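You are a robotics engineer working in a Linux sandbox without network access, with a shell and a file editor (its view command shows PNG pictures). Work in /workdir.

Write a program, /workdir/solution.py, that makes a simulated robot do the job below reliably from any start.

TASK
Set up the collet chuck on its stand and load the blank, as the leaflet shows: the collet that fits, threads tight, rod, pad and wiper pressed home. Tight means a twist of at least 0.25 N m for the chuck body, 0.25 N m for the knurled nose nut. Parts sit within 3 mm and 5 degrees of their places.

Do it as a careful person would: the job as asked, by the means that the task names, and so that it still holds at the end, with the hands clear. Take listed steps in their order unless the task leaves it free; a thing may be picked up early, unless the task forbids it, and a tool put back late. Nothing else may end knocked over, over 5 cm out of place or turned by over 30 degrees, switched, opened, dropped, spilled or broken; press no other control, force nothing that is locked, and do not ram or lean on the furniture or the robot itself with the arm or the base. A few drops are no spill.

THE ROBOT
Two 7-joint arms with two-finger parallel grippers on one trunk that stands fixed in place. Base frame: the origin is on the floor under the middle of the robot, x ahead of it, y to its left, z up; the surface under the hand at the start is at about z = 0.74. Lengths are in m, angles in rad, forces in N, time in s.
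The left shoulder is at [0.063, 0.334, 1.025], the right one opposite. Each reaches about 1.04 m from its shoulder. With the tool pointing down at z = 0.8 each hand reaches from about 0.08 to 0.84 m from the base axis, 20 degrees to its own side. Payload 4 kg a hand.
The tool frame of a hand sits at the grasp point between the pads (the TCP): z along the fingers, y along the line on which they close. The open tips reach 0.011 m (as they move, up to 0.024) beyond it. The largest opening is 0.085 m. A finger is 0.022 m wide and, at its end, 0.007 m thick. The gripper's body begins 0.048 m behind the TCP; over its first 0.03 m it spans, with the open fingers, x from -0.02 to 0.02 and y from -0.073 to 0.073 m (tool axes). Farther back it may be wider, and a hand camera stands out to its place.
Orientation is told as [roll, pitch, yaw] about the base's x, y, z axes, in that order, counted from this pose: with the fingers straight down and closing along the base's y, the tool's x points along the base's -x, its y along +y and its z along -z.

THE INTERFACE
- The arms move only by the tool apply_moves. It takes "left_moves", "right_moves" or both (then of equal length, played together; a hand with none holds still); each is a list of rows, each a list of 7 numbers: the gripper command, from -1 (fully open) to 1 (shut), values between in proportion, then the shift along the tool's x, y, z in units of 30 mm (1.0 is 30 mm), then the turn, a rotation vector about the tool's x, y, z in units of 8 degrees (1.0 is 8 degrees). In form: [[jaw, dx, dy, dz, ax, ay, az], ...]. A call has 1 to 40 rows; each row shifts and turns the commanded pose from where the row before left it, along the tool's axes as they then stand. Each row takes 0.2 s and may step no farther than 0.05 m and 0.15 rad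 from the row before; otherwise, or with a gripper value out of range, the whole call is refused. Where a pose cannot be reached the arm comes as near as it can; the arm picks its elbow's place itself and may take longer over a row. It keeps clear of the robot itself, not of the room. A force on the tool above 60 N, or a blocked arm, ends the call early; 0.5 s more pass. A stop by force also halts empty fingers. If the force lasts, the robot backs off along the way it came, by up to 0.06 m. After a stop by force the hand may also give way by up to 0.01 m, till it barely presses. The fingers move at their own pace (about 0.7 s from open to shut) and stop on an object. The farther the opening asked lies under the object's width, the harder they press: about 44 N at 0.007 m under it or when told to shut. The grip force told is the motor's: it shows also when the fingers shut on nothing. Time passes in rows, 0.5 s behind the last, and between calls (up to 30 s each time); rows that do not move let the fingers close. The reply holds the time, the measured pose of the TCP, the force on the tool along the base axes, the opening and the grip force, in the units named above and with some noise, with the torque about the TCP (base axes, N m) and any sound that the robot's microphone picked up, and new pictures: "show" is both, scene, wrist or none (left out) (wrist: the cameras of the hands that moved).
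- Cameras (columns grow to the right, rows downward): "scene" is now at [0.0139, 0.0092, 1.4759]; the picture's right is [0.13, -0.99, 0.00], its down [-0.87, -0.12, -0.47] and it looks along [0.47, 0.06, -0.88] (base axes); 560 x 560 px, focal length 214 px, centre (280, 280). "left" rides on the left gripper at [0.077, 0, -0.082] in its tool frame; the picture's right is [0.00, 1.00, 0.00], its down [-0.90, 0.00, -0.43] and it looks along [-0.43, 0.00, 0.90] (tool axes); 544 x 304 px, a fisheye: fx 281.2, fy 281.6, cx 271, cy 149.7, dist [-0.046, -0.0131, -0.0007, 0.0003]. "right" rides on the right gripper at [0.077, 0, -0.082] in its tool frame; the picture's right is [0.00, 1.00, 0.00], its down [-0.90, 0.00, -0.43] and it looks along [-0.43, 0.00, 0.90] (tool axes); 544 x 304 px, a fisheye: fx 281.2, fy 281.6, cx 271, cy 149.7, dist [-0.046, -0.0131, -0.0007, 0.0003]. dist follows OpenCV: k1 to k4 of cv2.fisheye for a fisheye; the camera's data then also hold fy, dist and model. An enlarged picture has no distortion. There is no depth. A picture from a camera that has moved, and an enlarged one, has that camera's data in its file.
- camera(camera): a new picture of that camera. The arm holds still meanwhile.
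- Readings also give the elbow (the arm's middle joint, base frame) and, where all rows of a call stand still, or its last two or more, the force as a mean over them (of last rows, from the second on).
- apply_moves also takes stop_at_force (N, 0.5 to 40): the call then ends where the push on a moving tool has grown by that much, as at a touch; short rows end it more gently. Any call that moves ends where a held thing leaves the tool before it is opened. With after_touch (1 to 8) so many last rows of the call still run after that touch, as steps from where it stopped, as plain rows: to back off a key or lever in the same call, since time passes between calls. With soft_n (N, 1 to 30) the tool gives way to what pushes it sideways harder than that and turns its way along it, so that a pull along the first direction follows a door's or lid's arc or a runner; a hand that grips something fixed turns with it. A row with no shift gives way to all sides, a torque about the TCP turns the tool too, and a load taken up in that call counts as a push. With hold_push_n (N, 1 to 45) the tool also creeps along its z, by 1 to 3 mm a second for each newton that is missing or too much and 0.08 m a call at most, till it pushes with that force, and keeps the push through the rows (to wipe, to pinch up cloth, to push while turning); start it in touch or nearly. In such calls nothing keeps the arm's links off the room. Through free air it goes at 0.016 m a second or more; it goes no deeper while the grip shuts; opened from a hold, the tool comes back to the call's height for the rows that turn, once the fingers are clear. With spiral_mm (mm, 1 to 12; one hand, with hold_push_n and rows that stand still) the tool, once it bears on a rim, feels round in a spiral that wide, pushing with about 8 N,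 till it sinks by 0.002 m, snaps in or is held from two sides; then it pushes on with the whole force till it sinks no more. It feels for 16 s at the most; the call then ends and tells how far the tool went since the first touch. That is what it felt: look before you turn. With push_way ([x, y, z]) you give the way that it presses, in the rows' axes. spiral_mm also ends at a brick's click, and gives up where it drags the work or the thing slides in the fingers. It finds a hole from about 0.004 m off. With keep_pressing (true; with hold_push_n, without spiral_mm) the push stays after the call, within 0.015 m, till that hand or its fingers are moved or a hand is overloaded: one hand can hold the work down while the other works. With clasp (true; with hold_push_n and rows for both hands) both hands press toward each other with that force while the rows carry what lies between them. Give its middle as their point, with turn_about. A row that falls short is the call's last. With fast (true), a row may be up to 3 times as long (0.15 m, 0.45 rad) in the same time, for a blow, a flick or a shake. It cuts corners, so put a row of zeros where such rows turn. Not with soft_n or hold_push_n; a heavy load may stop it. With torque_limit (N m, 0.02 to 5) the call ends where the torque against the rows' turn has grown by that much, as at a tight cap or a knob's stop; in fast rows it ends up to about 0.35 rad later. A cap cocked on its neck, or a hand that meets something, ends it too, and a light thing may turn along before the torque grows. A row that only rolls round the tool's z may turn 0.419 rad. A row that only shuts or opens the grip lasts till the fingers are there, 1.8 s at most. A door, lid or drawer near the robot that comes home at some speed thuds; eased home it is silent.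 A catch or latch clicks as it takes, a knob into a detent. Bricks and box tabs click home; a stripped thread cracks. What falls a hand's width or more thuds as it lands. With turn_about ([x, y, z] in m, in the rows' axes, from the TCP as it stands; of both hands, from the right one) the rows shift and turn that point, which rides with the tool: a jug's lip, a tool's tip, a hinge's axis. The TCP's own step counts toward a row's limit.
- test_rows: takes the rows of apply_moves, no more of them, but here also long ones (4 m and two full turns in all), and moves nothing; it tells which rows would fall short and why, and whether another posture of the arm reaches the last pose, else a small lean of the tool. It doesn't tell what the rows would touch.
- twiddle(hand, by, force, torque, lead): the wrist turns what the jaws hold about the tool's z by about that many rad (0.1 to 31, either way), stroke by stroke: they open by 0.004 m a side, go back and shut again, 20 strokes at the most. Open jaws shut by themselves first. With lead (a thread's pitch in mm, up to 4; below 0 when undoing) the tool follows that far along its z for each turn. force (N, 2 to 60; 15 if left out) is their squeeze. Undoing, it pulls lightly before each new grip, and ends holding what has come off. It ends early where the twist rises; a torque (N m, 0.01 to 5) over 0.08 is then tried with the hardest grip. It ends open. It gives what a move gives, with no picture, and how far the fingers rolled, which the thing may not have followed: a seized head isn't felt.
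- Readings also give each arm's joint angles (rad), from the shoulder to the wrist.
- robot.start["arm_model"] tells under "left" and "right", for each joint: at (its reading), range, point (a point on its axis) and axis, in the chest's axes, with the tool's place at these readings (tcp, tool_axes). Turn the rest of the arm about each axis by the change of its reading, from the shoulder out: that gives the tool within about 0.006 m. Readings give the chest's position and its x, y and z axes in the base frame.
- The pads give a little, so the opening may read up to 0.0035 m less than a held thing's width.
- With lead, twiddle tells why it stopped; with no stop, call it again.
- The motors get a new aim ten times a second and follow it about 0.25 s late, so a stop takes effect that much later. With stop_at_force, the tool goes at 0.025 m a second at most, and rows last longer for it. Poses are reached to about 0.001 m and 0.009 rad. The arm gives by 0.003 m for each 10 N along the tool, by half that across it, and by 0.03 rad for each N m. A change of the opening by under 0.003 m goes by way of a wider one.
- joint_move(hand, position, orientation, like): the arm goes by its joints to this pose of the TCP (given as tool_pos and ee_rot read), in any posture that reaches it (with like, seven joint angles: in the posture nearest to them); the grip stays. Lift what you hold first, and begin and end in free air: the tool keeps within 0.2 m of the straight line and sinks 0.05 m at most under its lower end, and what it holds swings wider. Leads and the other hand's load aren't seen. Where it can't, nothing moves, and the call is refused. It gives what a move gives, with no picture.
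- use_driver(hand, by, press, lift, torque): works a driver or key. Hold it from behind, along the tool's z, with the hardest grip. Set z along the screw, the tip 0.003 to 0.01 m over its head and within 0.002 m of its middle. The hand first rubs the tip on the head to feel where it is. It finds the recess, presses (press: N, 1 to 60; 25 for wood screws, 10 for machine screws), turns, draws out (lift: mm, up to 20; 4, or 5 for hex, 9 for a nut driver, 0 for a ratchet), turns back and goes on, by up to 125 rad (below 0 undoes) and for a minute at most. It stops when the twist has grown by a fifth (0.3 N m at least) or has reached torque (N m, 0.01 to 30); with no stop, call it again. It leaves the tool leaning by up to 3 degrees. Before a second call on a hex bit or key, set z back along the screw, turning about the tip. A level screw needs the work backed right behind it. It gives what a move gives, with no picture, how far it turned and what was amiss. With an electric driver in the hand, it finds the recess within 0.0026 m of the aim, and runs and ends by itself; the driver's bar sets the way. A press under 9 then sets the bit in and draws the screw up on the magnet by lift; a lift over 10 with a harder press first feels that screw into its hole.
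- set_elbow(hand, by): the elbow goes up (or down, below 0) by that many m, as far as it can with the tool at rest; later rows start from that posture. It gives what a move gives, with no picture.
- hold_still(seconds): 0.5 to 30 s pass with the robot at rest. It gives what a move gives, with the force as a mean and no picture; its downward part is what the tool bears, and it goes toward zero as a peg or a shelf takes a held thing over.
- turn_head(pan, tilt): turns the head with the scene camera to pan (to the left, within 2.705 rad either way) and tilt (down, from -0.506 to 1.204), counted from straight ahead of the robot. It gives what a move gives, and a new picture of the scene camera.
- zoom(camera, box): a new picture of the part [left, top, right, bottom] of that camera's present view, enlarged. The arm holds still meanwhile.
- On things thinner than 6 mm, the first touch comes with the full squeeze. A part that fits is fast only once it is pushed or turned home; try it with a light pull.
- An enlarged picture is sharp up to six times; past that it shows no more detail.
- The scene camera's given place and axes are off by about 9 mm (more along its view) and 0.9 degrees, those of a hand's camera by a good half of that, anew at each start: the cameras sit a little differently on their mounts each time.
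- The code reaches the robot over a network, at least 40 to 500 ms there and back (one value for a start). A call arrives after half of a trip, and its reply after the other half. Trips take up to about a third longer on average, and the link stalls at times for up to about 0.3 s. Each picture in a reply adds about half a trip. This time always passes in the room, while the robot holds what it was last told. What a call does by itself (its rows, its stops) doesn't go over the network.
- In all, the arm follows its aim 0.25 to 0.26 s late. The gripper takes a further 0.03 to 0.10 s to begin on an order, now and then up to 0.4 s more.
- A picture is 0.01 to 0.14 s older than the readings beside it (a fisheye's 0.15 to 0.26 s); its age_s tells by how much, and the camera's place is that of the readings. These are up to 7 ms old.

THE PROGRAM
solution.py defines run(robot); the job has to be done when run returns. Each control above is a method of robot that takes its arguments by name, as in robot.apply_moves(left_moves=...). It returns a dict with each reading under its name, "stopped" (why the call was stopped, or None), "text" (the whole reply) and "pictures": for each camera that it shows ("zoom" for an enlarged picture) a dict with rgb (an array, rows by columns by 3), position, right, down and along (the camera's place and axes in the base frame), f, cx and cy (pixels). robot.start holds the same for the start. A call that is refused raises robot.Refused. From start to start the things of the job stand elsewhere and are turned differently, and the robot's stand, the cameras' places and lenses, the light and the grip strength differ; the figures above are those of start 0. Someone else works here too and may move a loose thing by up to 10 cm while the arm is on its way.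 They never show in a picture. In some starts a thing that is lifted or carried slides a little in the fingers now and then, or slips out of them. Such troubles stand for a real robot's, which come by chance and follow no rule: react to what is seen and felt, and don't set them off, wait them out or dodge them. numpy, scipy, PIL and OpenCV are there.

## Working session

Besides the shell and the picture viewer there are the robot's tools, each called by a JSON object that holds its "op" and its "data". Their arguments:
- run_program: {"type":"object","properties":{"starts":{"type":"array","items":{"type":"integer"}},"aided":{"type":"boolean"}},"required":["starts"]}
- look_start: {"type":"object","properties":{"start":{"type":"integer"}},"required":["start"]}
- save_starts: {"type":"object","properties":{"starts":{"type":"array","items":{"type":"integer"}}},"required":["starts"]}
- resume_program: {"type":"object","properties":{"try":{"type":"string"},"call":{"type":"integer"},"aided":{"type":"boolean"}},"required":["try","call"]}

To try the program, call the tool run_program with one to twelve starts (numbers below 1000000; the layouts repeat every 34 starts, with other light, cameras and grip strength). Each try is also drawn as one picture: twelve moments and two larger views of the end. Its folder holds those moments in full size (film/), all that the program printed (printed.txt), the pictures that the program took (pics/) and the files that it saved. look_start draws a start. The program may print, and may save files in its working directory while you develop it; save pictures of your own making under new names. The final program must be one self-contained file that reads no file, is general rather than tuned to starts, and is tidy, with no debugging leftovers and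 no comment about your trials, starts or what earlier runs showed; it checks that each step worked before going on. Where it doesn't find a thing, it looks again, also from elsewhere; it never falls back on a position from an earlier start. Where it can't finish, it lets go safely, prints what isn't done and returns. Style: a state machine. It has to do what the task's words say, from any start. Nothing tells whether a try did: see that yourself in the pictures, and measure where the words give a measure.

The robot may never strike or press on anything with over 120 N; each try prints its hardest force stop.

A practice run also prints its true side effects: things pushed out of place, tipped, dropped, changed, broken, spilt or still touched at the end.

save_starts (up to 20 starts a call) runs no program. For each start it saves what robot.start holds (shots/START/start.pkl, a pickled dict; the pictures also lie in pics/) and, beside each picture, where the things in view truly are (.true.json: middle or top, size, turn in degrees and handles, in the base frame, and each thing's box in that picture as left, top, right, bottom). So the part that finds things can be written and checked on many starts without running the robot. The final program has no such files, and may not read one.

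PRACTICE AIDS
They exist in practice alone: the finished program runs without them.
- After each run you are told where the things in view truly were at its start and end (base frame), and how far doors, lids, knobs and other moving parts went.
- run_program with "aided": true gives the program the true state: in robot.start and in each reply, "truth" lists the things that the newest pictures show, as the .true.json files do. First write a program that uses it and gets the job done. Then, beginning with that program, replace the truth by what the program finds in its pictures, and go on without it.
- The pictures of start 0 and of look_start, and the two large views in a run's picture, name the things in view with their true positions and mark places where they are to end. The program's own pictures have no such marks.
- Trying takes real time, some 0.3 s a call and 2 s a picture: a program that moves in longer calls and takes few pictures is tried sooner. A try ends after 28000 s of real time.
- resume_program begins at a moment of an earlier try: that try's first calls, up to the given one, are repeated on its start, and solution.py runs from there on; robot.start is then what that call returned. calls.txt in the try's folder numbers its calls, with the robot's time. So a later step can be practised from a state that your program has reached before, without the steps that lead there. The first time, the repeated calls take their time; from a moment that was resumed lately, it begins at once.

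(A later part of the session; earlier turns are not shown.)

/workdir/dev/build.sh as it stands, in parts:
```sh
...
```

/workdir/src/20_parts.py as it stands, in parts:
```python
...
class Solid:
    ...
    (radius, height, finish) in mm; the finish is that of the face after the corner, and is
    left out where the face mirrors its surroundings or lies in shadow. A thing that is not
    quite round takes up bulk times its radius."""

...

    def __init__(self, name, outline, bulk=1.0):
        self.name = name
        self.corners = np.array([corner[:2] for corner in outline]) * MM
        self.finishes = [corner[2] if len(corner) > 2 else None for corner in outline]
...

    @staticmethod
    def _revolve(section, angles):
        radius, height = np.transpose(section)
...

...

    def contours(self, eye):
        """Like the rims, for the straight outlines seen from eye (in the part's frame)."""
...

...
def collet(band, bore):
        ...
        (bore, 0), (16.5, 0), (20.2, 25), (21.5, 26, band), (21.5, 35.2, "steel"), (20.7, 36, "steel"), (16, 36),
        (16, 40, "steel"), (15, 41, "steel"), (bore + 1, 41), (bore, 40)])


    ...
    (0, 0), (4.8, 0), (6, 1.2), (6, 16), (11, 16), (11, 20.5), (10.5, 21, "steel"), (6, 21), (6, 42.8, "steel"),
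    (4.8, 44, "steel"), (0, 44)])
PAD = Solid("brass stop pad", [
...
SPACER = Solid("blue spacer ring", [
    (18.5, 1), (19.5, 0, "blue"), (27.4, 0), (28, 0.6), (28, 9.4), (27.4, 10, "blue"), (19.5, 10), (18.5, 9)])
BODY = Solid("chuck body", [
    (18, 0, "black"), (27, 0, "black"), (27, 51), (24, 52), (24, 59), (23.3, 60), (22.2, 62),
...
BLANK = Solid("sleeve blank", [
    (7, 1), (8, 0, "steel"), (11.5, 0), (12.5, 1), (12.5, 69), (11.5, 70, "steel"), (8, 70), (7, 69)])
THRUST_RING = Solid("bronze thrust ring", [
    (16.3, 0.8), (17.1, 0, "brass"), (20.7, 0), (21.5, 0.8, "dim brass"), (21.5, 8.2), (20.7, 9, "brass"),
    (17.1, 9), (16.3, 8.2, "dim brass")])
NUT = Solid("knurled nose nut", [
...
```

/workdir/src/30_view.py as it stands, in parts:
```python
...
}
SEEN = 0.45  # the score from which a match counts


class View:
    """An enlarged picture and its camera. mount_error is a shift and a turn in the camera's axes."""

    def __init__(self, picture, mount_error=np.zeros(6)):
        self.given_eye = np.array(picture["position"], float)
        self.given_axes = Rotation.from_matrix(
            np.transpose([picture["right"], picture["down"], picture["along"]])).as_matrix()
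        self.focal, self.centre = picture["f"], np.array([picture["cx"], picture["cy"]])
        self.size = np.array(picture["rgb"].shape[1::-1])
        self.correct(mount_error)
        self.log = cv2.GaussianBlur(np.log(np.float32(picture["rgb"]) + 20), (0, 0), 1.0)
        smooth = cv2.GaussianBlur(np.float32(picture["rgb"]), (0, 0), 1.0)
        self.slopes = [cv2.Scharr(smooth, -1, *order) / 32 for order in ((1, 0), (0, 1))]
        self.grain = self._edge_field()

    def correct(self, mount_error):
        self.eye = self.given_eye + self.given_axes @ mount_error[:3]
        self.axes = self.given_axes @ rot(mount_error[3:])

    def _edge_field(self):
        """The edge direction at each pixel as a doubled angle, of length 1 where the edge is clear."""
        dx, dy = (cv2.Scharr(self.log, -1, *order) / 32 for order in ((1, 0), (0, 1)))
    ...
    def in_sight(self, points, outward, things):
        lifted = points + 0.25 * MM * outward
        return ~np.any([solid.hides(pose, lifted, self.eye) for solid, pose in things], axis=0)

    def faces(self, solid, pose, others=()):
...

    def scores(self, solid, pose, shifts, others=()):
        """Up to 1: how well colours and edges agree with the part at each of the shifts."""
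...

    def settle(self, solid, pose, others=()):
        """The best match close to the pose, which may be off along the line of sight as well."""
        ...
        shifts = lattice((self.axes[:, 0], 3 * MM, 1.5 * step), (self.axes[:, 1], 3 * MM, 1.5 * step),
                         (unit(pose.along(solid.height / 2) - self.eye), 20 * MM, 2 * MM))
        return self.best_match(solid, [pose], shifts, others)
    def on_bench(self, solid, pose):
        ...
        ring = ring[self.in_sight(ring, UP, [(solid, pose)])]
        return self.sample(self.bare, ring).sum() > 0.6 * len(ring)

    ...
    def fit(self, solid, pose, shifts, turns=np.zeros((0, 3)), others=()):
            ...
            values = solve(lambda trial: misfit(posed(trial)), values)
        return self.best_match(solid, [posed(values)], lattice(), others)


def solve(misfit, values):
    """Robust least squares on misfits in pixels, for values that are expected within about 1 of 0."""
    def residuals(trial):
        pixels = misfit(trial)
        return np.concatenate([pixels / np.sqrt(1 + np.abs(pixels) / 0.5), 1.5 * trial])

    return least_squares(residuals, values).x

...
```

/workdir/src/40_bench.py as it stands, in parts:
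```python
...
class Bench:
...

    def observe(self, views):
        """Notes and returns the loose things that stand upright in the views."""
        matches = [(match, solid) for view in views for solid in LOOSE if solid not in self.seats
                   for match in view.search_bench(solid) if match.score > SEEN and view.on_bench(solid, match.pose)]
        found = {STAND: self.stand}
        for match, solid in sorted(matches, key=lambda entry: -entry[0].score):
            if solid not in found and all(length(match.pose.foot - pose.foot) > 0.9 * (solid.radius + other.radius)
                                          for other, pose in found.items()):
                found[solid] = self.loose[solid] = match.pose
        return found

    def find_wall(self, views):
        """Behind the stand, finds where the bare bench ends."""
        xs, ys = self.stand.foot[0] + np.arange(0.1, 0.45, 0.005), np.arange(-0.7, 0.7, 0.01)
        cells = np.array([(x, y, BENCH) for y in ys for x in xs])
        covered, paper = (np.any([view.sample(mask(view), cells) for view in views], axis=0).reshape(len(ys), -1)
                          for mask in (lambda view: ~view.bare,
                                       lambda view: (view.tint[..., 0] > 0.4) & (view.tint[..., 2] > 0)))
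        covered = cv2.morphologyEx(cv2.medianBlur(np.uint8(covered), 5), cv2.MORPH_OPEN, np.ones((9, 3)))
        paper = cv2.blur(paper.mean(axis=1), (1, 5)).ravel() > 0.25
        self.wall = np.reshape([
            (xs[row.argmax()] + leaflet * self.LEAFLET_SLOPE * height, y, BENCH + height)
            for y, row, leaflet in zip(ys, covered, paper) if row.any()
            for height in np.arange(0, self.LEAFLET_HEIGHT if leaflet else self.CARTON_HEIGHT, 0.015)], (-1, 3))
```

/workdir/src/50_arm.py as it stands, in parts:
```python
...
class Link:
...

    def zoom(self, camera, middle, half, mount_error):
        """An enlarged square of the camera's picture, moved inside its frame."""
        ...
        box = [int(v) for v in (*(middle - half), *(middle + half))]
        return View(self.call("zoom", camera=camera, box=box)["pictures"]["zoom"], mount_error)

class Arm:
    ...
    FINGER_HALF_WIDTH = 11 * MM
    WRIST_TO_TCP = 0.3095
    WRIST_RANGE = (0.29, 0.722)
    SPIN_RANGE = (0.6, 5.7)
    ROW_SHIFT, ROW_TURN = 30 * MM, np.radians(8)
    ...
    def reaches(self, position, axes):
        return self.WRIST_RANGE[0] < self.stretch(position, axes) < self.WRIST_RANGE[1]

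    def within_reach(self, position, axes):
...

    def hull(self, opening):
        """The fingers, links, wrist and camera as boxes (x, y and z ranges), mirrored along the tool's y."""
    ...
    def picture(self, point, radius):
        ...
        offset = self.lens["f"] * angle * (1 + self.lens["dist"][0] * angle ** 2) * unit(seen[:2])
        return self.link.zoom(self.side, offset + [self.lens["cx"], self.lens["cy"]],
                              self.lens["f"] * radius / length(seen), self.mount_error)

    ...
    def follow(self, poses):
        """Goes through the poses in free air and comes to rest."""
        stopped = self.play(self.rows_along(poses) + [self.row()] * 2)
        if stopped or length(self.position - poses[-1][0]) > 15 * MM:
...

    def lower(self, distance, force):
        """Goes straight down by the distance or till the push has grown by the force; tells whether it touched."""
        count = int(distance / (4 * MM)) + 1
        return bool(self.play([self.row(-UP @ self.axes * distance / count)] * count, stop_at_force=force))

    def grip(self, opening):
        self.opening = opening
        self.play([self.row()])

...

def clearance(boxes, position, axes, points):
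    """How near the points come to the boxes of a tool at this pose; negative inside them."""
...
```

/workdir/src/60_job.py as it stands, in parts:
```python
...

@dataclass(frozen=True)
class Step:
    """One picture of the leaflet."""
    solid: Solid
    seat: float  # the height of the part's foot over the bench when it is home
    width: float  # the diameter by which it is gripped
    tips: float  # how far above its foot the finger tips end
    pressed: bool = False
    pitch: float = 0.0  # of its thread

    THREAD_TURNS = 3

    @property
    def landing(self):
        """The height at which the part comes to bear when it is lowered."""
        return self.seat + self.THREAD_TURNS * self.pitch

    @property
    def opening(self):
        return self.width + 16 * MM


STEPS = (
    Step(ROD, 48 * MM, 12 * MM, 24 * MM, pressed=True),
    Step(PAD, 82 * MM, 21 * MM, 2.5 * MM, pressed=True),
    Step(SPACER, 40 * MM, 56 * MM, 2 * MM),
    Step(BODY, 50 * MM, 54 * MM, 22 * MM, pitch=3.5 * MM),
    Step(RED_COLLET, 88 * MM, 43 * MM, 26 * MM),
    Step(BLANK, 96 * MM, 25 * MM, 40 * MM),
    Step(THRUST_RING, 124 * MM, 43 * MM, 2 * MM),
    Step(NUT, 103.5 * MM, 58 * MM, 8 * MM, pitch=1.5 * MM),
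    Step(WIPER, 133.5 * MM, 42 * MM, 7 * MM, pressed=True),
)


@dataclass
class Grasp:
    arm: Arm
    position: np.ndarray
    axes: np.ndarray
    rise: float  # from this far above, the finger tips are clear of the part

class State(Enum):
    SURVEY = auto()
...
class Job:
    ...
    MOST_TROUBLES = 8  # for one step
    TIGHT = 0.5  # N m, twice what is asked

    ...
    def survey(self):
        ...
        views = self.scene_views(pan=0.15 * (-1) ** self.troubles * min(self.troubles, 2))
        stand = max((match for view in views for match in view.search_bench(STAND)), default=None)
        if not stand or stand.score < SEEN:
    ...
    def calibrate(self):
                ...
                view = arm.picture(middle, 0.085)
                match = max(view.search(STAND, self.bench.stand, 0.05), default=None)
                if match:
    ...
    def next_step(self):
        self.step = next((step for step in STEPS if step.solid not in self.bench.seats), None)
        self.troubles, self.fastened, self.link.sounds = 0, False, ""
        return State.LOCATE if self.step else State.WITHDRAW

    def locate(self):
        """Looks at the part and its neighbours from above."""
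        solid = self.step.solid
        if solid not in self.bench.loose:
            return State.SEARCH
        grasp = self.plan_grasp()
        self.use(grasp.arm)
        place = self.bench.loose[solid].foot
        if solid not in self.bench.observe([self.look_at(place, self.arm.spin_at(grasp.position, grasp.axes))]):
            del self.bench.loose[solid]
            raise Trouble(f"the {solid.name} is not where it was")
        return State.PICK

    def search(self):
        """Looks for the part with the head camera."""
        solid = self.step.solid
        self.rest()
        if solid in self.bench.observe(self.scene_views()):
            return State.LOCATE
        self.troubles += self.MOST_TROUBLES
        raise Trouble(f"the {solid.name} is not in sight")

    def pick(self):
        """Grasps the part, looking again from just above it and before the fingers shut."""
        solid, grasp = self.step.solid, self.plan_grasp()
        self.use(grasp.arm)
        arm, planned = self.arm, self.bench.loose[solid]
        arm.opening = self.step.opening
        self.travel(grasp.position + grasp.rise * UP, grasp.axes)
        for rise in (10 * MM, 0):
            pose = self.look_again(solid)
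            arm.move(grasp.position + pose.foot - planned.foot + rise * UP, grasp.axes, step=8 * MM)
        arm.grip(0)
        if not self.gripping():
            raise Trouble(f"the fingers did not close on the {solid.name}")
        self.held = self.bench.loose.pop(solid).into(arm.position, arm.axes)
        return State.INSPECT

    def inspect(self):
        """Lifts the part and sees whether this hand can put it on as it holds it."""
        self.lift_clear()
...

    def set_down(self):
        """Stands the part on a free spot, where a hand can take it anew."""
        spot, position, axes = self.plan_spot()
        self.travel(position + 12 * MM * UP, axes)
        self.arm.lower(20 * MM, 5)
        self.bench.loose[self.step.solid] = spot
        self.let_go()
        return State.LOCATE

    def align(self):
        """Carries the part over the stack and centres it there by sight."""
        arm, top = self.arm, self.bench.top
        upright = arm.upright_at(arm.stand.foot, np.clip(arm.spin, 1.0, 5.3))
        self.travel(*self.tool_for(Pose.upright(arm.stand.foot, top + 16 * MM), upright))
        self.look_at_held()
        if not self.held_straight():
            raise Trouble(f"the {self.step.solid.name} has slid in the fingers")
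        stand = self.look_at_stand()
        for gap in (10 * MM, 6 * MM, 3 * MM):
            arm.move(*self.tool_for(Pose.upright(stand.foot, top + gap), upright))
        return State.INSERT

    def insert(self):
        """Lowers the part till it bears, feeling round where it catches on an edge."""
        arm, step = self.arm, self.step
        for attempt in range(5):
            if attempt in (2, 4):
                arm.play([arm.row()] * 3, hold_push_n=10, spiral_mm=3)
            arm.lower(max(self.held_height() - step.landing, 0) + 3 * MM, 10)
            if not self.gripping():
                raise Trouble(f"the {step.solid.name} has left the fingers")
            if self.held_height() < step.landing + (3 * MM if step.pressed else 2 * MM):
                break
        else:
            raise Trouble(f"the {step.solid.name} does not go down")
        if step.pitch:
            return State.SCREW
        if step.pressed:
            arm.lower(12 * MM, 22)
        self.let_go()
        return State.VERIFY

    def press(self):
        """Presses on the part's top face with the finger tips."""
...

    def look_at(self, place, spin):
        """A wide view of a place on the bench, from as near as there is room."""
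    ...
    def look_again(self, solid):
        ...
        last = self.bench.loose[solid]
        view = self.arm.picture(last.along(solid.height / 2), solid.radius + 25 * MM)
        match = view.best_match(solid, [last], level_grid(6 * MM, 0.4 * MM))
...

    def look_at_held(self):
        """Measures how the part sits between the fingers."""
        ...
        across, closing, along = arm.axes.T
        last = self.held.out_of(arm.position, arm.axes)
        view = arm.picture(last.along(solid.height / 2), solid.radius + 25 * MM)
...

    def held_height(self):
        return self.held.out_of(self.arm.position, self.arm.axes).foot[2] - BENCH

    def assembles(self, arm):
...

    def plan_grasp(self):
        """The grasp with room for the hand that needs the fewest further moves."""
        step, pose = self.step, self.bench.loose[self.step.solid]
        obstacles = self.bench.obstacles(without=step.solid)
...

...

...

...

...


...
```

```bash
cd /workdir && python3 - <<'E'
import re
def sub(f,*pairs):
    s=open(f).read()
    for a,b in zip(pairs[::2],pairs[1::2]):
        assert a in s,(f,a); s=s.replace(a,b)
    open(f,'w').write(s)
def cut(f,a,b,new):
    s=open(f).read(); i=s.index(a); j=s.index(b,i+1); open(f,'w').write(s[:i]+new+s[j:])
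open('dev/ed.py','w').write('''def sub(f,*pairs):
    s=open(f).read()
    for a,b in zip(pairs[::2],pairs[1::2]):
        assert a in s,(f,a); s=s.replace(a,b)
    open(f,'w').write(s)
def cut(f,a,b,new):
    s=open(f).read(); i=s.index(a); j=s.index(b,i+1); open(f,'w').write(s[:i]+new+s[j:])
H,P,V,B,A,J=['/workdir/src/'+n+'.py' for n in('10_head','20_parts','30_view','40_bench','50_arm','60_job')]
''')
exec(open('dev/ed.py').read())
sub(P,'''    def __init__(self, name, outline, bulk=1.0):
        self.name = name
''','''    def __init__(self, name, outline, rests=(0, 90, 180), reversible=False, bulk=1.0):
        self.name, self.rests, self.reversible = name, np.radians(rests), reversible
''','''shadow. A thing that is not
    quite round takes up bulk times its radius."""''','''shadow. It comes to rest with
    its axis tilted by one of the rests, in degrees. A thing that is not quite round takes up
    bulk times its radius."""''',
'''    def contours(self''','''    def middle(self, pose):
        return pose.along(self.height / 2)

    def rest_height(self, tilt):
        """How high its middle is over the bench when it rests with this tilt."""
        return max((self.corners - [0, self.height / 2]) @ [np.sin(tilt), -np.cos(tilt)])

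    def resting(self, place, tilt):
        """Its poses at rest on this place with this tilt, turned every way."""
        count = int(np.pi * np.sin(tilt) * np.hypot(self.radius, self.height / 2) / (2 * MM)) + 1
        ways = np.linspace(0, 2 * np.pi, count, endpoint=False)
        axes = self._revolve([np.sin(tilt), np.cos(tilt)], ways[ways < np.pi] if self.reversible else ways)
        return [Pose(at_height(place, BENCH + self.rest_height(tilt)) - axis * self.height / 2, axis) for axis in axes]

    def contours(self''',
'(bore + 1, 41), (bore, 40)])','(bore + 1, 41), (bore, 40)], rests=(0, 79, 180))',
'(0, 44)])','(0, 44)], rests=(0, 102.6))',
'(19.5, 10), (18.5, 9)])','(19.5, 10),\n    (18.5, 9)], rests=(0, 90), reversible=True)',
'(8, 70), (7, 69)])','(8, 70),\n    (7, 69)], rests=(0, 90), reversible=True)',
'(16.3, 8.2, "dim brass")])','(16.3, 8.2, "dim brass")], rests=(0, 90), reversible=True)',
'(28, 0.6), (28, 9.4)','(28, 0.6), (28, 9.4)')

cut(V,'class View:','    def correct','''class View:
    """An enlarged picture and its camera. mount_error is a shift and a turn in the camera's axes;
    each of the screens holds the corners of a piece of the gripper that blocks the sight."""

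    def __init__(self, picture, mount_error=np.zeros(6), screens=()):
        self.given_eye = np.array(picture["position"], float)
        self.given_axes = Rotation.from_matrix(
            np.transpose([picture["right"], picture["down"], picture["along"]])).as_matrix()
        self.focal, self.centre = picture["f"], np.array([picture["cx"], picture["cy"]])
        self.size = np.array(picture["rgb"].shape[1::-1])
        self.correct(mount_error)
        free = np.ones(self.size[::-1], np.uint8)
        for corners in screens:
            cv2.fillConvexPoly(free, cv2.convexHull(np.int32(self.project(corners))), 0)
        self.free = cv2.erode(free, np.ones((9, 9))) > 0
        self.log = cv2.GaussianBlur(np.log(np.float32(picture["rgb"]) + 20), (0, 0), 1.0)
        smooth = cv2.GaussianBlur(np.float32(picture["rgb"]), (0, 0), 1.0)
        self.slopes = [cv2.Scharr(smooth, -1, *order) / 32 for order in ((1, 0), (0, 1))]
        self.grain = self._edge_field() * self.free

''')
sub(V,'''        return ~np.any([solid.hides(pose, lifted, self.eye) for solid, pose in things], axis=0)
''','''        screened = self.sample(~self.free, points)[0]
        return ~np.any([screened] + [solid.hides(pose, lifted, self.eye) for solid, pose in things], axis=0)
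''')
cut(V,'    def scores(self','    def settle(self','''    def scores(self, solid, pose, shifts, others=(), least_colour=LENIENT):
        """Up to 1: how well edges and colours agree with the part at the more promising of the shifts."""
        points, normals = self.edges(solid, pose, others)
        directions = np.complex64((normals[:, 0] - 1j * normals[:, 1]) ** 2)
        few = slice(None, None, len(points) // 32 + 1)
        promising = np.argsort(-(self.sample(self.grain, points[few], shifts) @ directions[few]).real)
        promising = promising[:100 + len(shifts) // 50]
        edge = (self.sample(self.grain, points, shifts[promising]) @ directions).real / max(len(points), 30)
        colours = [self.sample(self.likeness[finish], points, shifts[promising]) @ shares
                   for finish, (points, shares) in self.faces(solid, pose, others).items()]
        colour = np.prod(colours, axis=0) ** (1 / len(colours)) if colours else LENIENT
        scores = np.zeros(len(shifts))
        scores[promising] = edge * np.sqrt(np.maximum(colour, least_colour))
        return scores

    def best_match(self, solid, poses, shifts, others=(), least_colour=LENIENT):
        """The best of the poses under the best of the shifts."""
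        scores = [self.scores(solid, pose, shifts, others, least_colour) for pose in poses]
        which, where = np.unravel_index(np.argmax(scores), np.shape(scores))
        return Match(float(scores[which][where]), poses[which].shifted(shifts[where]))

    def search(self, solid, tilt=0.0, least_colour=0.0):
        """The best few matches of the part resting on the bench with this tilt, anywhere in the picture."""
        ray = self.axes @ [*((self.size / 2 - self.centre) / self.focal), 1]
        middle = self.eye + ray * (BENCH - self.eye[2]) / ray[2]
        pixel = self.pixel_size(middle)
        shifts = level_grid(0.62 * self.size.max() * pixel, 2.5 * pixel)
        poses = solid.resting(middle, tilt)
        scores = np.max([self.scores(solid, pose, shifts, (), least_colour) for pose in poses], axis=0)
        scores = scores.reshape(int(np.sqrt(len(shifts))), -1)
        peaks = np.flatnonzero((scores == cv2.dilate(scores, np.ones((9, 9)))) & (scores > 0.15))
        peaks = [peak for peak in peaks[np.argsort(-scores.ravel()[peaks])[:20]]
                 if self.on_bench(solid, poses[0].shifted(shifts[peak]))]
        return [self.best_match(solid, solid.resting(middle + shifts[peak], tilt), level_grid(5 * pixel, pixel), (),
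                                least_colour) for peak in peaks[:4]]

''')
sub(V,'''SEEN = 0.45  # the score from which a match counts
''','''SEEN = 0.45  # the score from which a match counts
LENIENT = 0.7  # the least credit for colour where a part is expected: seen from near, steel mirrors the hand
''',"> 0.6 * len(ring)","> 0.55 * len(ring)",'pose.along(solid.height / 2)','solid.middle(pose)')
cut(B,'    def observe(','    def find_wall','''    def observe(self, views):
        """Notes and returns the loose things that stand upright in the views."""
        matches = [(match, solid) for view in views for solid in LOOSE if solid not in self.seats
                   for match in view.search(solid) if match.score > SEEN]
        found = {STAND: self.stand}
        for match, solid in sorted(matches, key=lambda entry: -entry[0].score):
            jump = length(match.pose.foot - self.loose.get(solid, match.pose).foot)
            if solid not in found and jump < 0.15 and self.has_room(solid, match.pose, found):
                found[solid] = self.loose[solid] = match.pose
        return found

    @staticmethod
    def has_room(solid, pose, things):
        """Whether the part can be at this pose beside the other things."""
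        size = solid.radius if abs(pose.axis[2]) > 0.9 else min(solid.radius, solid.height / 2) / 2
        return all(length((solid.middle(pose) - other.middle(place))[:2]) > 0.9 * (size + other.radius)
                   for other, place in things.items() if other is not solid)

    def sightings(self, views, solid):
        """Where the part may be in the views, however it lies; the best first."""
        matches = [match for view in views for tilt in solid.rests for match in view.search(solid, tilt, 0.4)]
        return sorted((match for match in matches
                       if self.has_room(solid, match.pose, {STAND: self.stand, **self.loose})), reverse=True)

''')
sub(A,'def zoom(self, camera, middle, half, mount_error):','def zoom(self, camera, middle, half, mount_error, screens=()):','["zoom"], mount_error)','["zoom"], mount_error, screens)',
'''        return self.link.zoom(self.side, offset + [self.lens["cx"], self.lens["cy"]],
                              self.lens["f"] * radius / length(seen), self.mount_error)''',
'''        fingers = [self.position + np.array(list(product(*box))) * [1, side, 1] @ self.axes.T
                   for box in self.hull(self.read("width"))[:4] for side in (-1, 1)]
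        return self.link.zoom(self.side, offset + [self.lens["cx"], self.lens["cy"]],
                              self.lens["f"] * radius / length(seen), self.mount_error, fingers)''',
'''        return self.WRIST_RANGE[0] < self.stretch(position, axes) < self.WRIST_RANGE[1]
''','''        """Whether the arm gets there with its elbow up and its wrist neither straight nor at a stop."""
        wrist = position - self.WRIST_TO_TCP * axes[:, 2] - self.shoulder
        stretch, way = length(wrist), unit(wrist)
        if not self.WRIST_RANGE[0] < stretch < self.WRIST_RANGE[1]:
            return False
        droop = np.arccos((self.FOREARM ** 2 + stretch ** 2 - self.UPPER_ARM ** 2) / (2 * self.FOREARM * stretch))
        forearm = way * np.cos(droop) - unit(UP - way * way[2]) * np.sin(droop)
        return self.BEND_RANGE[0] < length(swing(forearm, axes[:, 2])) < self.BEND_RANGE[1]
''','''    WRIST_TO_TCP = 0.3095
''','''    UPPER_ARM, FOREARM, WRIST_TO_TCP = 0.421, 0.314, 0.3095
''','''    SPIN_RANGE''','''    BEND_RANGE = (0.3, 1.85)
    SPIN_RANGE''','[self.row()] * 2)','[self.row()])',
'''    def lower(self, distance, force):
        """Goes straight down by the distance or till the push has grown by the force; tells whether it touched."""
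        count = int(distance / (4 * MM)) + 1
        return bool(self.play([self.row(-UP @ self.axes * distance / count)] * count, stop_at_force=force))
''','''    def steer(self, position, axes):
        """Moves, and corrects what friction in the joints leaves undone."""
        for _ in range(7):
            self.move(position, axes, step=10 * MM)
            if length((self.position - position) * [1, 1, 0.6]) < 0.5 * MM:
                break

    def lower(self, distance, force, aside=0.0):
        """Goes down by the distance or till the push has grown by the force; tells whether it touched."""
        count = int(distance / (4 * MM)) + 1
        return bool(self.play([self.row((aside - distance * UP) @ self.axes / count)] * count, stop_at_force=force))
''','''def clearance(boxes''','''def headroom(boxes, position, axes):
    """How high over the bench the lowest corner of the boxes is."""
    ranges = boxes * np.where(np.arange(3) == 1, -np.abs(axes[2]), axes[2])[:, None]
    return position[2] - BENCH + ranges.min(axis=2).sum(axis=1).min()


def clearance(boxes''')

cut(J,'@dataclass(frozen=True)','class State','''@dataclass(frozen=True)
class Step:
    """One picture of the leaflet."""
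    solid: Solid
    seat: float  # the height of the part's foot over the bench when it is home
    width: float  # the diameter by which it is gripped
    tips: float  # how far short of its foot the finger tips end
    inverted_tips: float = 2 * MM  # and how far short of its top, when it is upside down
    pressed: bool = False
    pitch: float = 0.0  # of its thread

    THREAD_TURNS = 3

    @property
    def landing(self):
        """The height at which the part comes to bear when it is lowered."""
        return self.seat + self.THREAD_TURNS * self.pitch

    @property
    def opening(self):
        return self.width + 16 * MM

    def grips(self, pose):
        """The tool poses that hold the part across its diameter."""
        if abs(pose.axis[2]) > 0.8:
            frame, yaws = rot(swing(UP, pose.axis * np.sign(pose.axis[2]))), np.radians(np.arange(0, 360, 10))
        else:
            frame, yaws = np.eye(3), np.arctan2(pose.axis[1], pose.axis[0]) + np.array([0, np.pi])
        for yaw, lean in product(yaws, np.arange(-10, 11) * 0.1):
            axes = frame @ tool_axes(yaw, lean)
            yield self.grip_position(pose, axes), axes

    def grip_position(self, pose, axes):
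        """Where a tool with these axes has the part's axis cross the leading corner of its pads, above the bench."""
        across, _, along = axes.T
        if along @ pose.axis < 0.3:
            end, onward = pose.along(self.tips), -pose.axis
        else:
            end, onward = pose.along(self.solid.height - self.inverted_tips), pose.axis
        sine, cosine = across @ onward, along @ onward
        tip = end - 7 * MM * sine / max(cosine, abs(sine)) * across + 5 * MM * abs(sine) * along
        tip -= ((tip - end) @ onward + Arm.FINGER_HALF_WIDTH * abs(sine)) * onward
        sunk = max(0, BENCH + 1.5 * MM + Arm.FINGER_HALF_WIDTH * abs(across[2]) - tip[2])
        return tip + sunk * UP + min(sunk, 3 * MM) * at_height(onward, 0) - tip_reach(self.width) * along

    def laying(self, held):
        """The most upright way to lay down the part so held: its tilt, the tool's lean and the TCP's place."""
        slant = np.arctan2(held.axis[0], -held.axis[2])
        for tilt in self.solid.rests:
            lean = slant - np.copysign(tilt, slant)
            axes = tool_axes(0, lean)
            position = (BENCH + self.solid.rest_height(tilt)) * UP - axes @ self.solid.middle(held)
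            if abs(lean) < 1.1 and headroom(Arm.hull(self.width)[2:], position, axes) > 8 * MM:
                return tilt, lean, position
        return None


STEPS = (
    Step(ROD, 48 * MM, 12 * MM, 24.5 * MM, pressed=True),
    Step(PAD, 82 * MM, 21 * MM, 2.5 * MM, pressed=True),
    Step(SPACER, 40 * MM, 56 * MM, 2 * MM),
    Step(BODY, 50 * MM, 54 * MM, 22 * MM, 22 * MM, pitch=3.5 * MM),
    Step(RED_COLLET, 88 * MM, 43 * MM, 26 * MM, 4 * MM),
    Step(BLANK, 96 * MM, 25 * MM, 40 * MM),
    Step(THRUST_RING, 124 * MM, 43 * MM, 2 * MM),
    Step(NUT, 103.5 * MM, 58 * MM, 8 * MM, 6 * MM, pitch=1.5 * MM),
    Step(WIPER, 133.5 * MM, 42 * MM, 7 * MM, pressed=True),
)


@dataclass(order=True)
class Grasp:
    cost: float
    arm: Arm = field(compare=False)
    part: Pose = field(compare=False)
    axes: np.ndarray = field(compare=False)


''')
sub(A,'''    def hull(self, opening):''','''    @staticmethod
    def hull(opening):''')
sub(J,'view.search_bench(STAND)','view.search(STAND)','view.search(STAND, self.bench.stand, 0.05)','view.search(STAND)')
cut(J,'    def locate(self','    def inspect(self','''    def locate(self):
        """Looks at the part and its neighbours from above."""
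        solid = self.step.solid
        if solid not in self.bench.loose:
            return State.SEARCH
        grasp = self.plan_grasp()
        self.use(grasp.arm)
        place = solid.middle(grasp.part)
        if not self.find_in(self.look_at(place, self.arm.spin_at(place, grasp.axes))):
            raise Trouble(f"the {solid.name} is not where it was")
        return State.PICK

    def search(self):
        """Looks for the part with the head camera, and then with a hand camera all over the bench."""
        solid = self.step.solid
        self.rest()
        sightings = self.bench.sightings(self.scene_views(), solid)
        places = [solid.middle(match.pose) for match in sightings[:4] if match.score > SEEN / 2]
        places += sorted(self.bench.stand.foot + lattice((LEVEL[0], 0.18, 0.18), (LEVEL[1], 0.44, 0.22)) - [0.03, 0, 0],
                         key=lambda place: length(place - self.last_seen))
        visited = []
        for place in places:
            if all(length(place - other) > 0.06 for other in visited):
                visited.append(place)
                self.use(min(self.arms, key=lambda arm: length(place - arm.shoulder) - 0.1 * (arm is self.arm)))
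                if self.find_in(self.look_at(place, (1.2, 3.1, 5.0)[self.troubles % 3], 0.2)):
                    return State.LOCATE
        raise Trouble(f"the {solid.name} is not to be found")

    def pick(self):
        """Grasps the part, looking again from just above it and before the fingers shut."""
        step, grasp = self.step, self.plan_grasp()
        self.use(grasp.arm)
        arm, pose, axes = self.arm, grasp.part, grasp.axes
        arm.opening = step.opening
        self.travel(step.grip_position(pose, axes) + self.RISE * UP, axes)
        for rise, go in ((10 * MM, arm.move), (0, arm.steer)):
            seen = self.look_again(pose)
            pose, axes = seen, rot(swing(pose.axis, seen.axis)) @ axes
            go(step.grip_position(pose, axes) + rise * UP, axes)
        arm.grip(0)
        if not self.gripping():
            raise Trouble(f"the fingers did not close on the {step.solid.name}")
        self.held = pose.into(arm.position, arm.axes)
        del self.bench.loose[step.solid]
        return State.INSPECT

''')
cut(J,'    def set_down(self','    def press(self','''    def set_down(self):
        """Puts the part on a free spot, as upright as may be, where a hand can take it anew."""
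        position, axes = self.plan_spot()
        self.travel(position + 14 * MM * UP, axes)
        self.arm.lower(24 * MM, 5)
        self.bench.loose[self.step.solid] = self.held.out_of(position, axes)
        self.let_go()
        return State.LOCATE

    def align(self):
        """Carries the part over the stack and centres it there by sight."""
        arm, top = self.arm, self.bench.top
        upright = arm.upright_at(arm.stand.foot, np.clip(arm.spin, 1.0, 5.3))
        self.travel(*self.tool_for(Pose.upright(arm.stand.foot, top + 16 * MM), upright))
        self.look_at_held()
        if not self.held_straight():
            raise Trouble(f"the {self.step.solid.name} has slid in the fingers")
        self.aim = self.look_at_stand().foot
        arm.steer(*self.tool_for(Pose.upright(self.aim, top + 3 * MM), upright))
        return State.INSERT

    def insert(self):
        """Lowers the part along the stand's axis till it bears, feeling round where it catches on an edge."""
        arm, step = self.arm, self.step
        catches = 0
        while True:
            foot = self.held_pose().foot
            free = length(arm.read("contact_force")[:2]) < 3
            touched = arm.lower(8 * MM, 10, aside=at_height(self.aim - foot, 0) * free)
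            left = self.held_pose().foot[2] - BENCH - step.landing
            if not self.gripping() or left < -6 * MM:
                raise Trouble(f"the {step.solid.name} has slid in the fingers")
            if touched and left < (3 * MM if step.pressed else 2 * MM):
                break
            catches += touched
            if catches > 6:
                raise Trouble(f"the {step.solid.name} does not go down")
            if touched and catches % 3 == 2:
                arm.play([arm.row()] * 3, hold_push_n=10, spiral_mm=3)
        if step.pitch:
            return State.SCREW
        if step.pressed and "snap" not in self.link.sounds:
            arm.lower(16 * MM, 22)
        self.let_go()
        return State.VERIFY

''')
cut(J,'    def look_at(self','    def look_at_held(self','''    def look_at(self, place, spin, nearest=0.16):
        """A wide view of a place on the bench, from as near as there is room."""
        self.arm.opening = Arm.MAX_OPENING
        obstacles, hull = self.bench.obstacles(), self.hull()
        for distance in np.arange(nearest, 0.34, 0.02):
            pose = self.arm.view_pose(at_height(place, BENCH), distance, spin)
            if clearance(hull, *pose, obstacles) > 25 * MM:
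                break
        self.travel(*pose)
        return self.arm.picture(place, 0.2)

    def find_in(self, view):
        """Notes what the view shows, and tells whether the wanted part is among it."""
        solid, bench = self.step.solid, self.bench
        if solid in bench.observe([view]) and not self.upset:
            return True
        bench.loose.pop(solid, None)
        matches = [view.fit_resting(solid, match.pose) for match in bench.sightings([view], solid)[:5]]
        best = max(matches, key=lambda match: view.evidence(solid, match), default=None)
        if best and best.score > SEEN:
            bench.loose[solid] = best.pose
        return solid in bench.loose

    def look_again(self, pose):
        """The loose part's pose, from a close view of where it was last seen."""
        solid = self.step.solid
        view = self.arm.picture(solid.middle(pose), solid.radius + 30 * MM)
        match = view.fit_resting(solid, view.best_match(solid, [pose], level_grid(6 * MM, 0.4 * MM)).pose)
        if match.score < SEEN:
            raise Trouble(f"the {solid.name} is not where it was")
        self.bench.loose[solid], self.last_seen = match.pose, match.pose.foot
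        return match.pose

''')
cut(J,'    def plan_grasp(self','    # Moving','''    def plan_grasp(self):
        """The grasp with room for the hand that leaves the fewest further moves."""
        step, solid = self.step, self.step.solid
        poses = [self.bench.loose[solid]]
        if solid.reversible and poses[0].tilt > 1:
            poses.append(Pose(poses[0].along(solid.height), -poses[0].axis))
        obstacles = self.bench.obstacles(without=solid)
        obstacles = obstacles[np.linalg.norm(obstacles - poses[0].foot, axis=1) < 0.35]
        hull, grasps = Arm.hull(step.opening), []
        for pose, arm in product(poses, self.arms):
            for position, axes in step.grips(pose):
                spin, above = arm.spin_at(position, axes), position + self.RISE * UP
                if not (Arm.SPIN_RANGE[0] < spin < Arm.SPIN_RANGE[1] and arm.reaches(above, axes)):
                    continue
                laying = step.laying(pose.into(position, axes))
                if not laying or headroom(hull[2:], position, axes) < 8 * MM:
                    continue
                tilt, slant, _ = laying
                room = min(clearance(hull, place, axes, obstacles) for place in (position, above))
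                direct = tilt == 0 and abs(slant) < 0.05 and self.assembles(arm)
                cost = (3 * (not direct) + 6 * tilt + 3 * max(abs(slant), length(split_axes(axes)[1]))
                        + 0.5 * (arm is not self.arm) + 0.1 * abs(spin - arm.spin) + 0.05 * abs(spin - np.pi)
                        + 2 * arm.stretch(position, axes) + max(8 * MM - room, 0) / MM - 20 * room)
                if room > 0:
                    grasps.append(Grasp(cost, arm, pose, axes))
        if not grasps:
            del self.bench.loose[solid]
            raise Trouble(f"no hand gets at the {solid.name}")
        return min(grasps)

    def plan_spot(self):
        """The tool pose that puts the held part on a free spot, within easy reach of the hand that takes it next."""
        arm, obstacles, hull = self.arm, self.bench.obstacles(), self.hull()
        taker = arm if self.assembles(arm) else min(self.arms, key=lambda each: length(each.stand.foot - each.shoulder))
        laying = self.step.laying(self.held)
        if not laying:
            raise Trouble(f"the {self.step.solid.name} cannot be laid down as it is held")
        tilt, lean, offset = laying
        options = []
        for spot in lattice((LEVEL[0], 0.18, 0.03), (LEVEL[1], 0.45, 0.03)) + [0.54, 0, 0]:
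            room = np.linalg.norm((obstacles - spot)[:, :2], axis=1).min()
            if room < 0.06 or not taker.reaches(at_height(spot, BENCH + 0.25), TOOL_DOWN):
                continue
            for spin in np.linspace(0.8, 5.5, 13):
                yaw = arm.bearing(spot) - spin
                position, axes = spot + rot(UP * yaw) @ offset, tool_axes(yaw, lean)
                if arm.reaches(position + 0.1 * UP, axes):
                    cost = (length(position - arm.position) + length(position - arm.stand.foot)
                            + 20 * max(0.11 - room, 0) + 0.1 * abs(spin - arm.spin)
                            + tilt * (abs(np.cos(spin)) + 3 * abs(length((spot - arm.shoulder)[:2]) - 0.5)))
                    options.append((cost, position, axes))
        for _, position, axes in sorted(options, key=lambda option: option[0]):
            if clearance(hull, position, axes, obstacles) > 25 * MM:
                return position, axes
        raise Trouble("there is no free spot within reach")

''')
sub(J,'''    def held_height(self):
        return self.held.out_of(self.arm.position, self.arm.axes).foot[2] - BENCH
''','''    def held_pose(self):
        return self.held.out_of(self.arm.position, self.arm.axes)
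''','''            if all(clearance(hull, *pose, obstacles) > 22 * MM for pose in arm.line(*over, arm.spin, 15 * MM)):
''','''            if all(clearance(hull, *pose, obstacles) > 22 * MM and headroom(hull, *pose) > 15 * MM
                   for pose in arm.line(*over, arm.spin, 15 * MM)):
''','''        foot = self.held.out_of(self.arm.position, self.arm.axes).foot
        on_stack = length((foot - self.arm.stand.foot)[:2]) < 20 * MM
        rise = (self.bench.top if on_stack else 0) + 20 * MM - self.held_height()
        if rise > 0:
''','''        pose = self.held_pose()
        on_stack = length((pose.foot - self.arm.stand.foot)[:2]) < 20 * MM
        rise = BENCH + self.bench.top * on_stack + 20 * MM - pose.place(self.step.solid.shell)[:, 2].min()
        if rise > 5 * MM:
''','''        arm.move(arm.position + (step.solid.height - step.tips + 15 * MM) * UP)
''','''        arm.move(arm.within_reach(arm.position + self.RISE * UP, arm.axes))
''','''    TIGHT = 0.5''','''    RISE = 50 * MM  # this far above a grip, the finger tips are clear of the part
    TIGHT = 0.5''','''        self.troubles, self.fastened, self.link.sounds = 0, False, ""
''','''        self.troubles, self.fastened, self.upset, self.link.sounds = 0, False, False, ""
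        self.last_seen = self.bench.stand.foot
''','''            return State.INSPECT
        self.let_go()
''','''            return State.INSPECT
        self.upset = True
        self.let_go()
''','last.along(solid.height / 2), solid.radius + 25 * MM','solid.middle(last), solid.radius + 30 * MM',
"self.held.out_of(arm.position, arm.axes)","self.held_pose()")
sub(V,'''def solve(misfit''','''def solve(misfit''','''        return self.best_match(solid, [posed(values)], lattice(), others)
''','''        return self.best_match(solid, [posed(values)], lattice(), others)

    def fit_resting(self, solid, pose):
        """Fits a part that is free to slide and turn on what it rests on."""
        return self.fit(solid, pose, np.diag([3, 3, 0.5]) * MM, np.array([0.1 * UP]))

    def evidence(self, solid, match):
        """Of two good matches, the one that explains more edges weighs more."""
        return (match.score - SEEN) * np.sqrt(len(self.edges(solid, match.pose)[0]))
''')
E
dev/build.sh dev/logger.py; cat > dev/t6.py <<'E'
exec(open('dev/common.py').read())
for run in('009_start3','009_start6'):
    EV=events(run); t=time.time()
    V=[view_of(e) for e in EV[:8]]; T=EV[-1]['truth']
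    b=Bench(); b.stand=max(m for v in V for m in v.search(STAND)).pose
    b.observe(V); print(len(b.loose),time.time()-t)
    for e in EV[8:16]:
        v=view_of(e); m=max(v.search(STAND)); print(round(m.score,2),round(v.fit(STAND, v.settle(STAND, m.pose).pose, 6 * MM * np.eye(3), 0.01 * LEVEL).score,2),end='; ')
    b.shift(EV[16]['stand']-b.stand.foot)
    v=view_of(EV[16]); t=time.time(); print([s.name for s in b.observe([v])],time.time()-t)
    print([(round(m.score,2),round(m.pose.tilt,1)) for m in b.sightings([v],ROD)],time.time()-t)
E
python3 dev/t6.py
```

```text
11 11.047558546066284
0.84 0.84; 0.79 0.83; 0.83 0.84; 0.82 0.83; 0.71 0.84; 0.6 0.82; 0.68 0.87; 0.64 0.84; ['stand', 'bronze thrust ring', 'chuck body', 'stop rod', 'stop rod holder'] 1.22446870803833
[(0.73, 0.0), (0.34, 1.8)] 5.166484832763672
11 9.437994956970215
0.83 0.85; 0.75 0.82; 0.85 0.86; 0.84 0.86; 0.81 0.85; 0.74 0.81; 0.77 0.86; 0.73 0.84; ['stand', 'bronze thrust ring', 'stop rod'] 1.2002675533294678
[(0.65, 0.0), (0.35, 1.8), (0.3, 1.8), (0.3, 1.8), (0.26, 1.8), (0.17, 0.0), (0.15, 0.0)] 4.772358417510986
```

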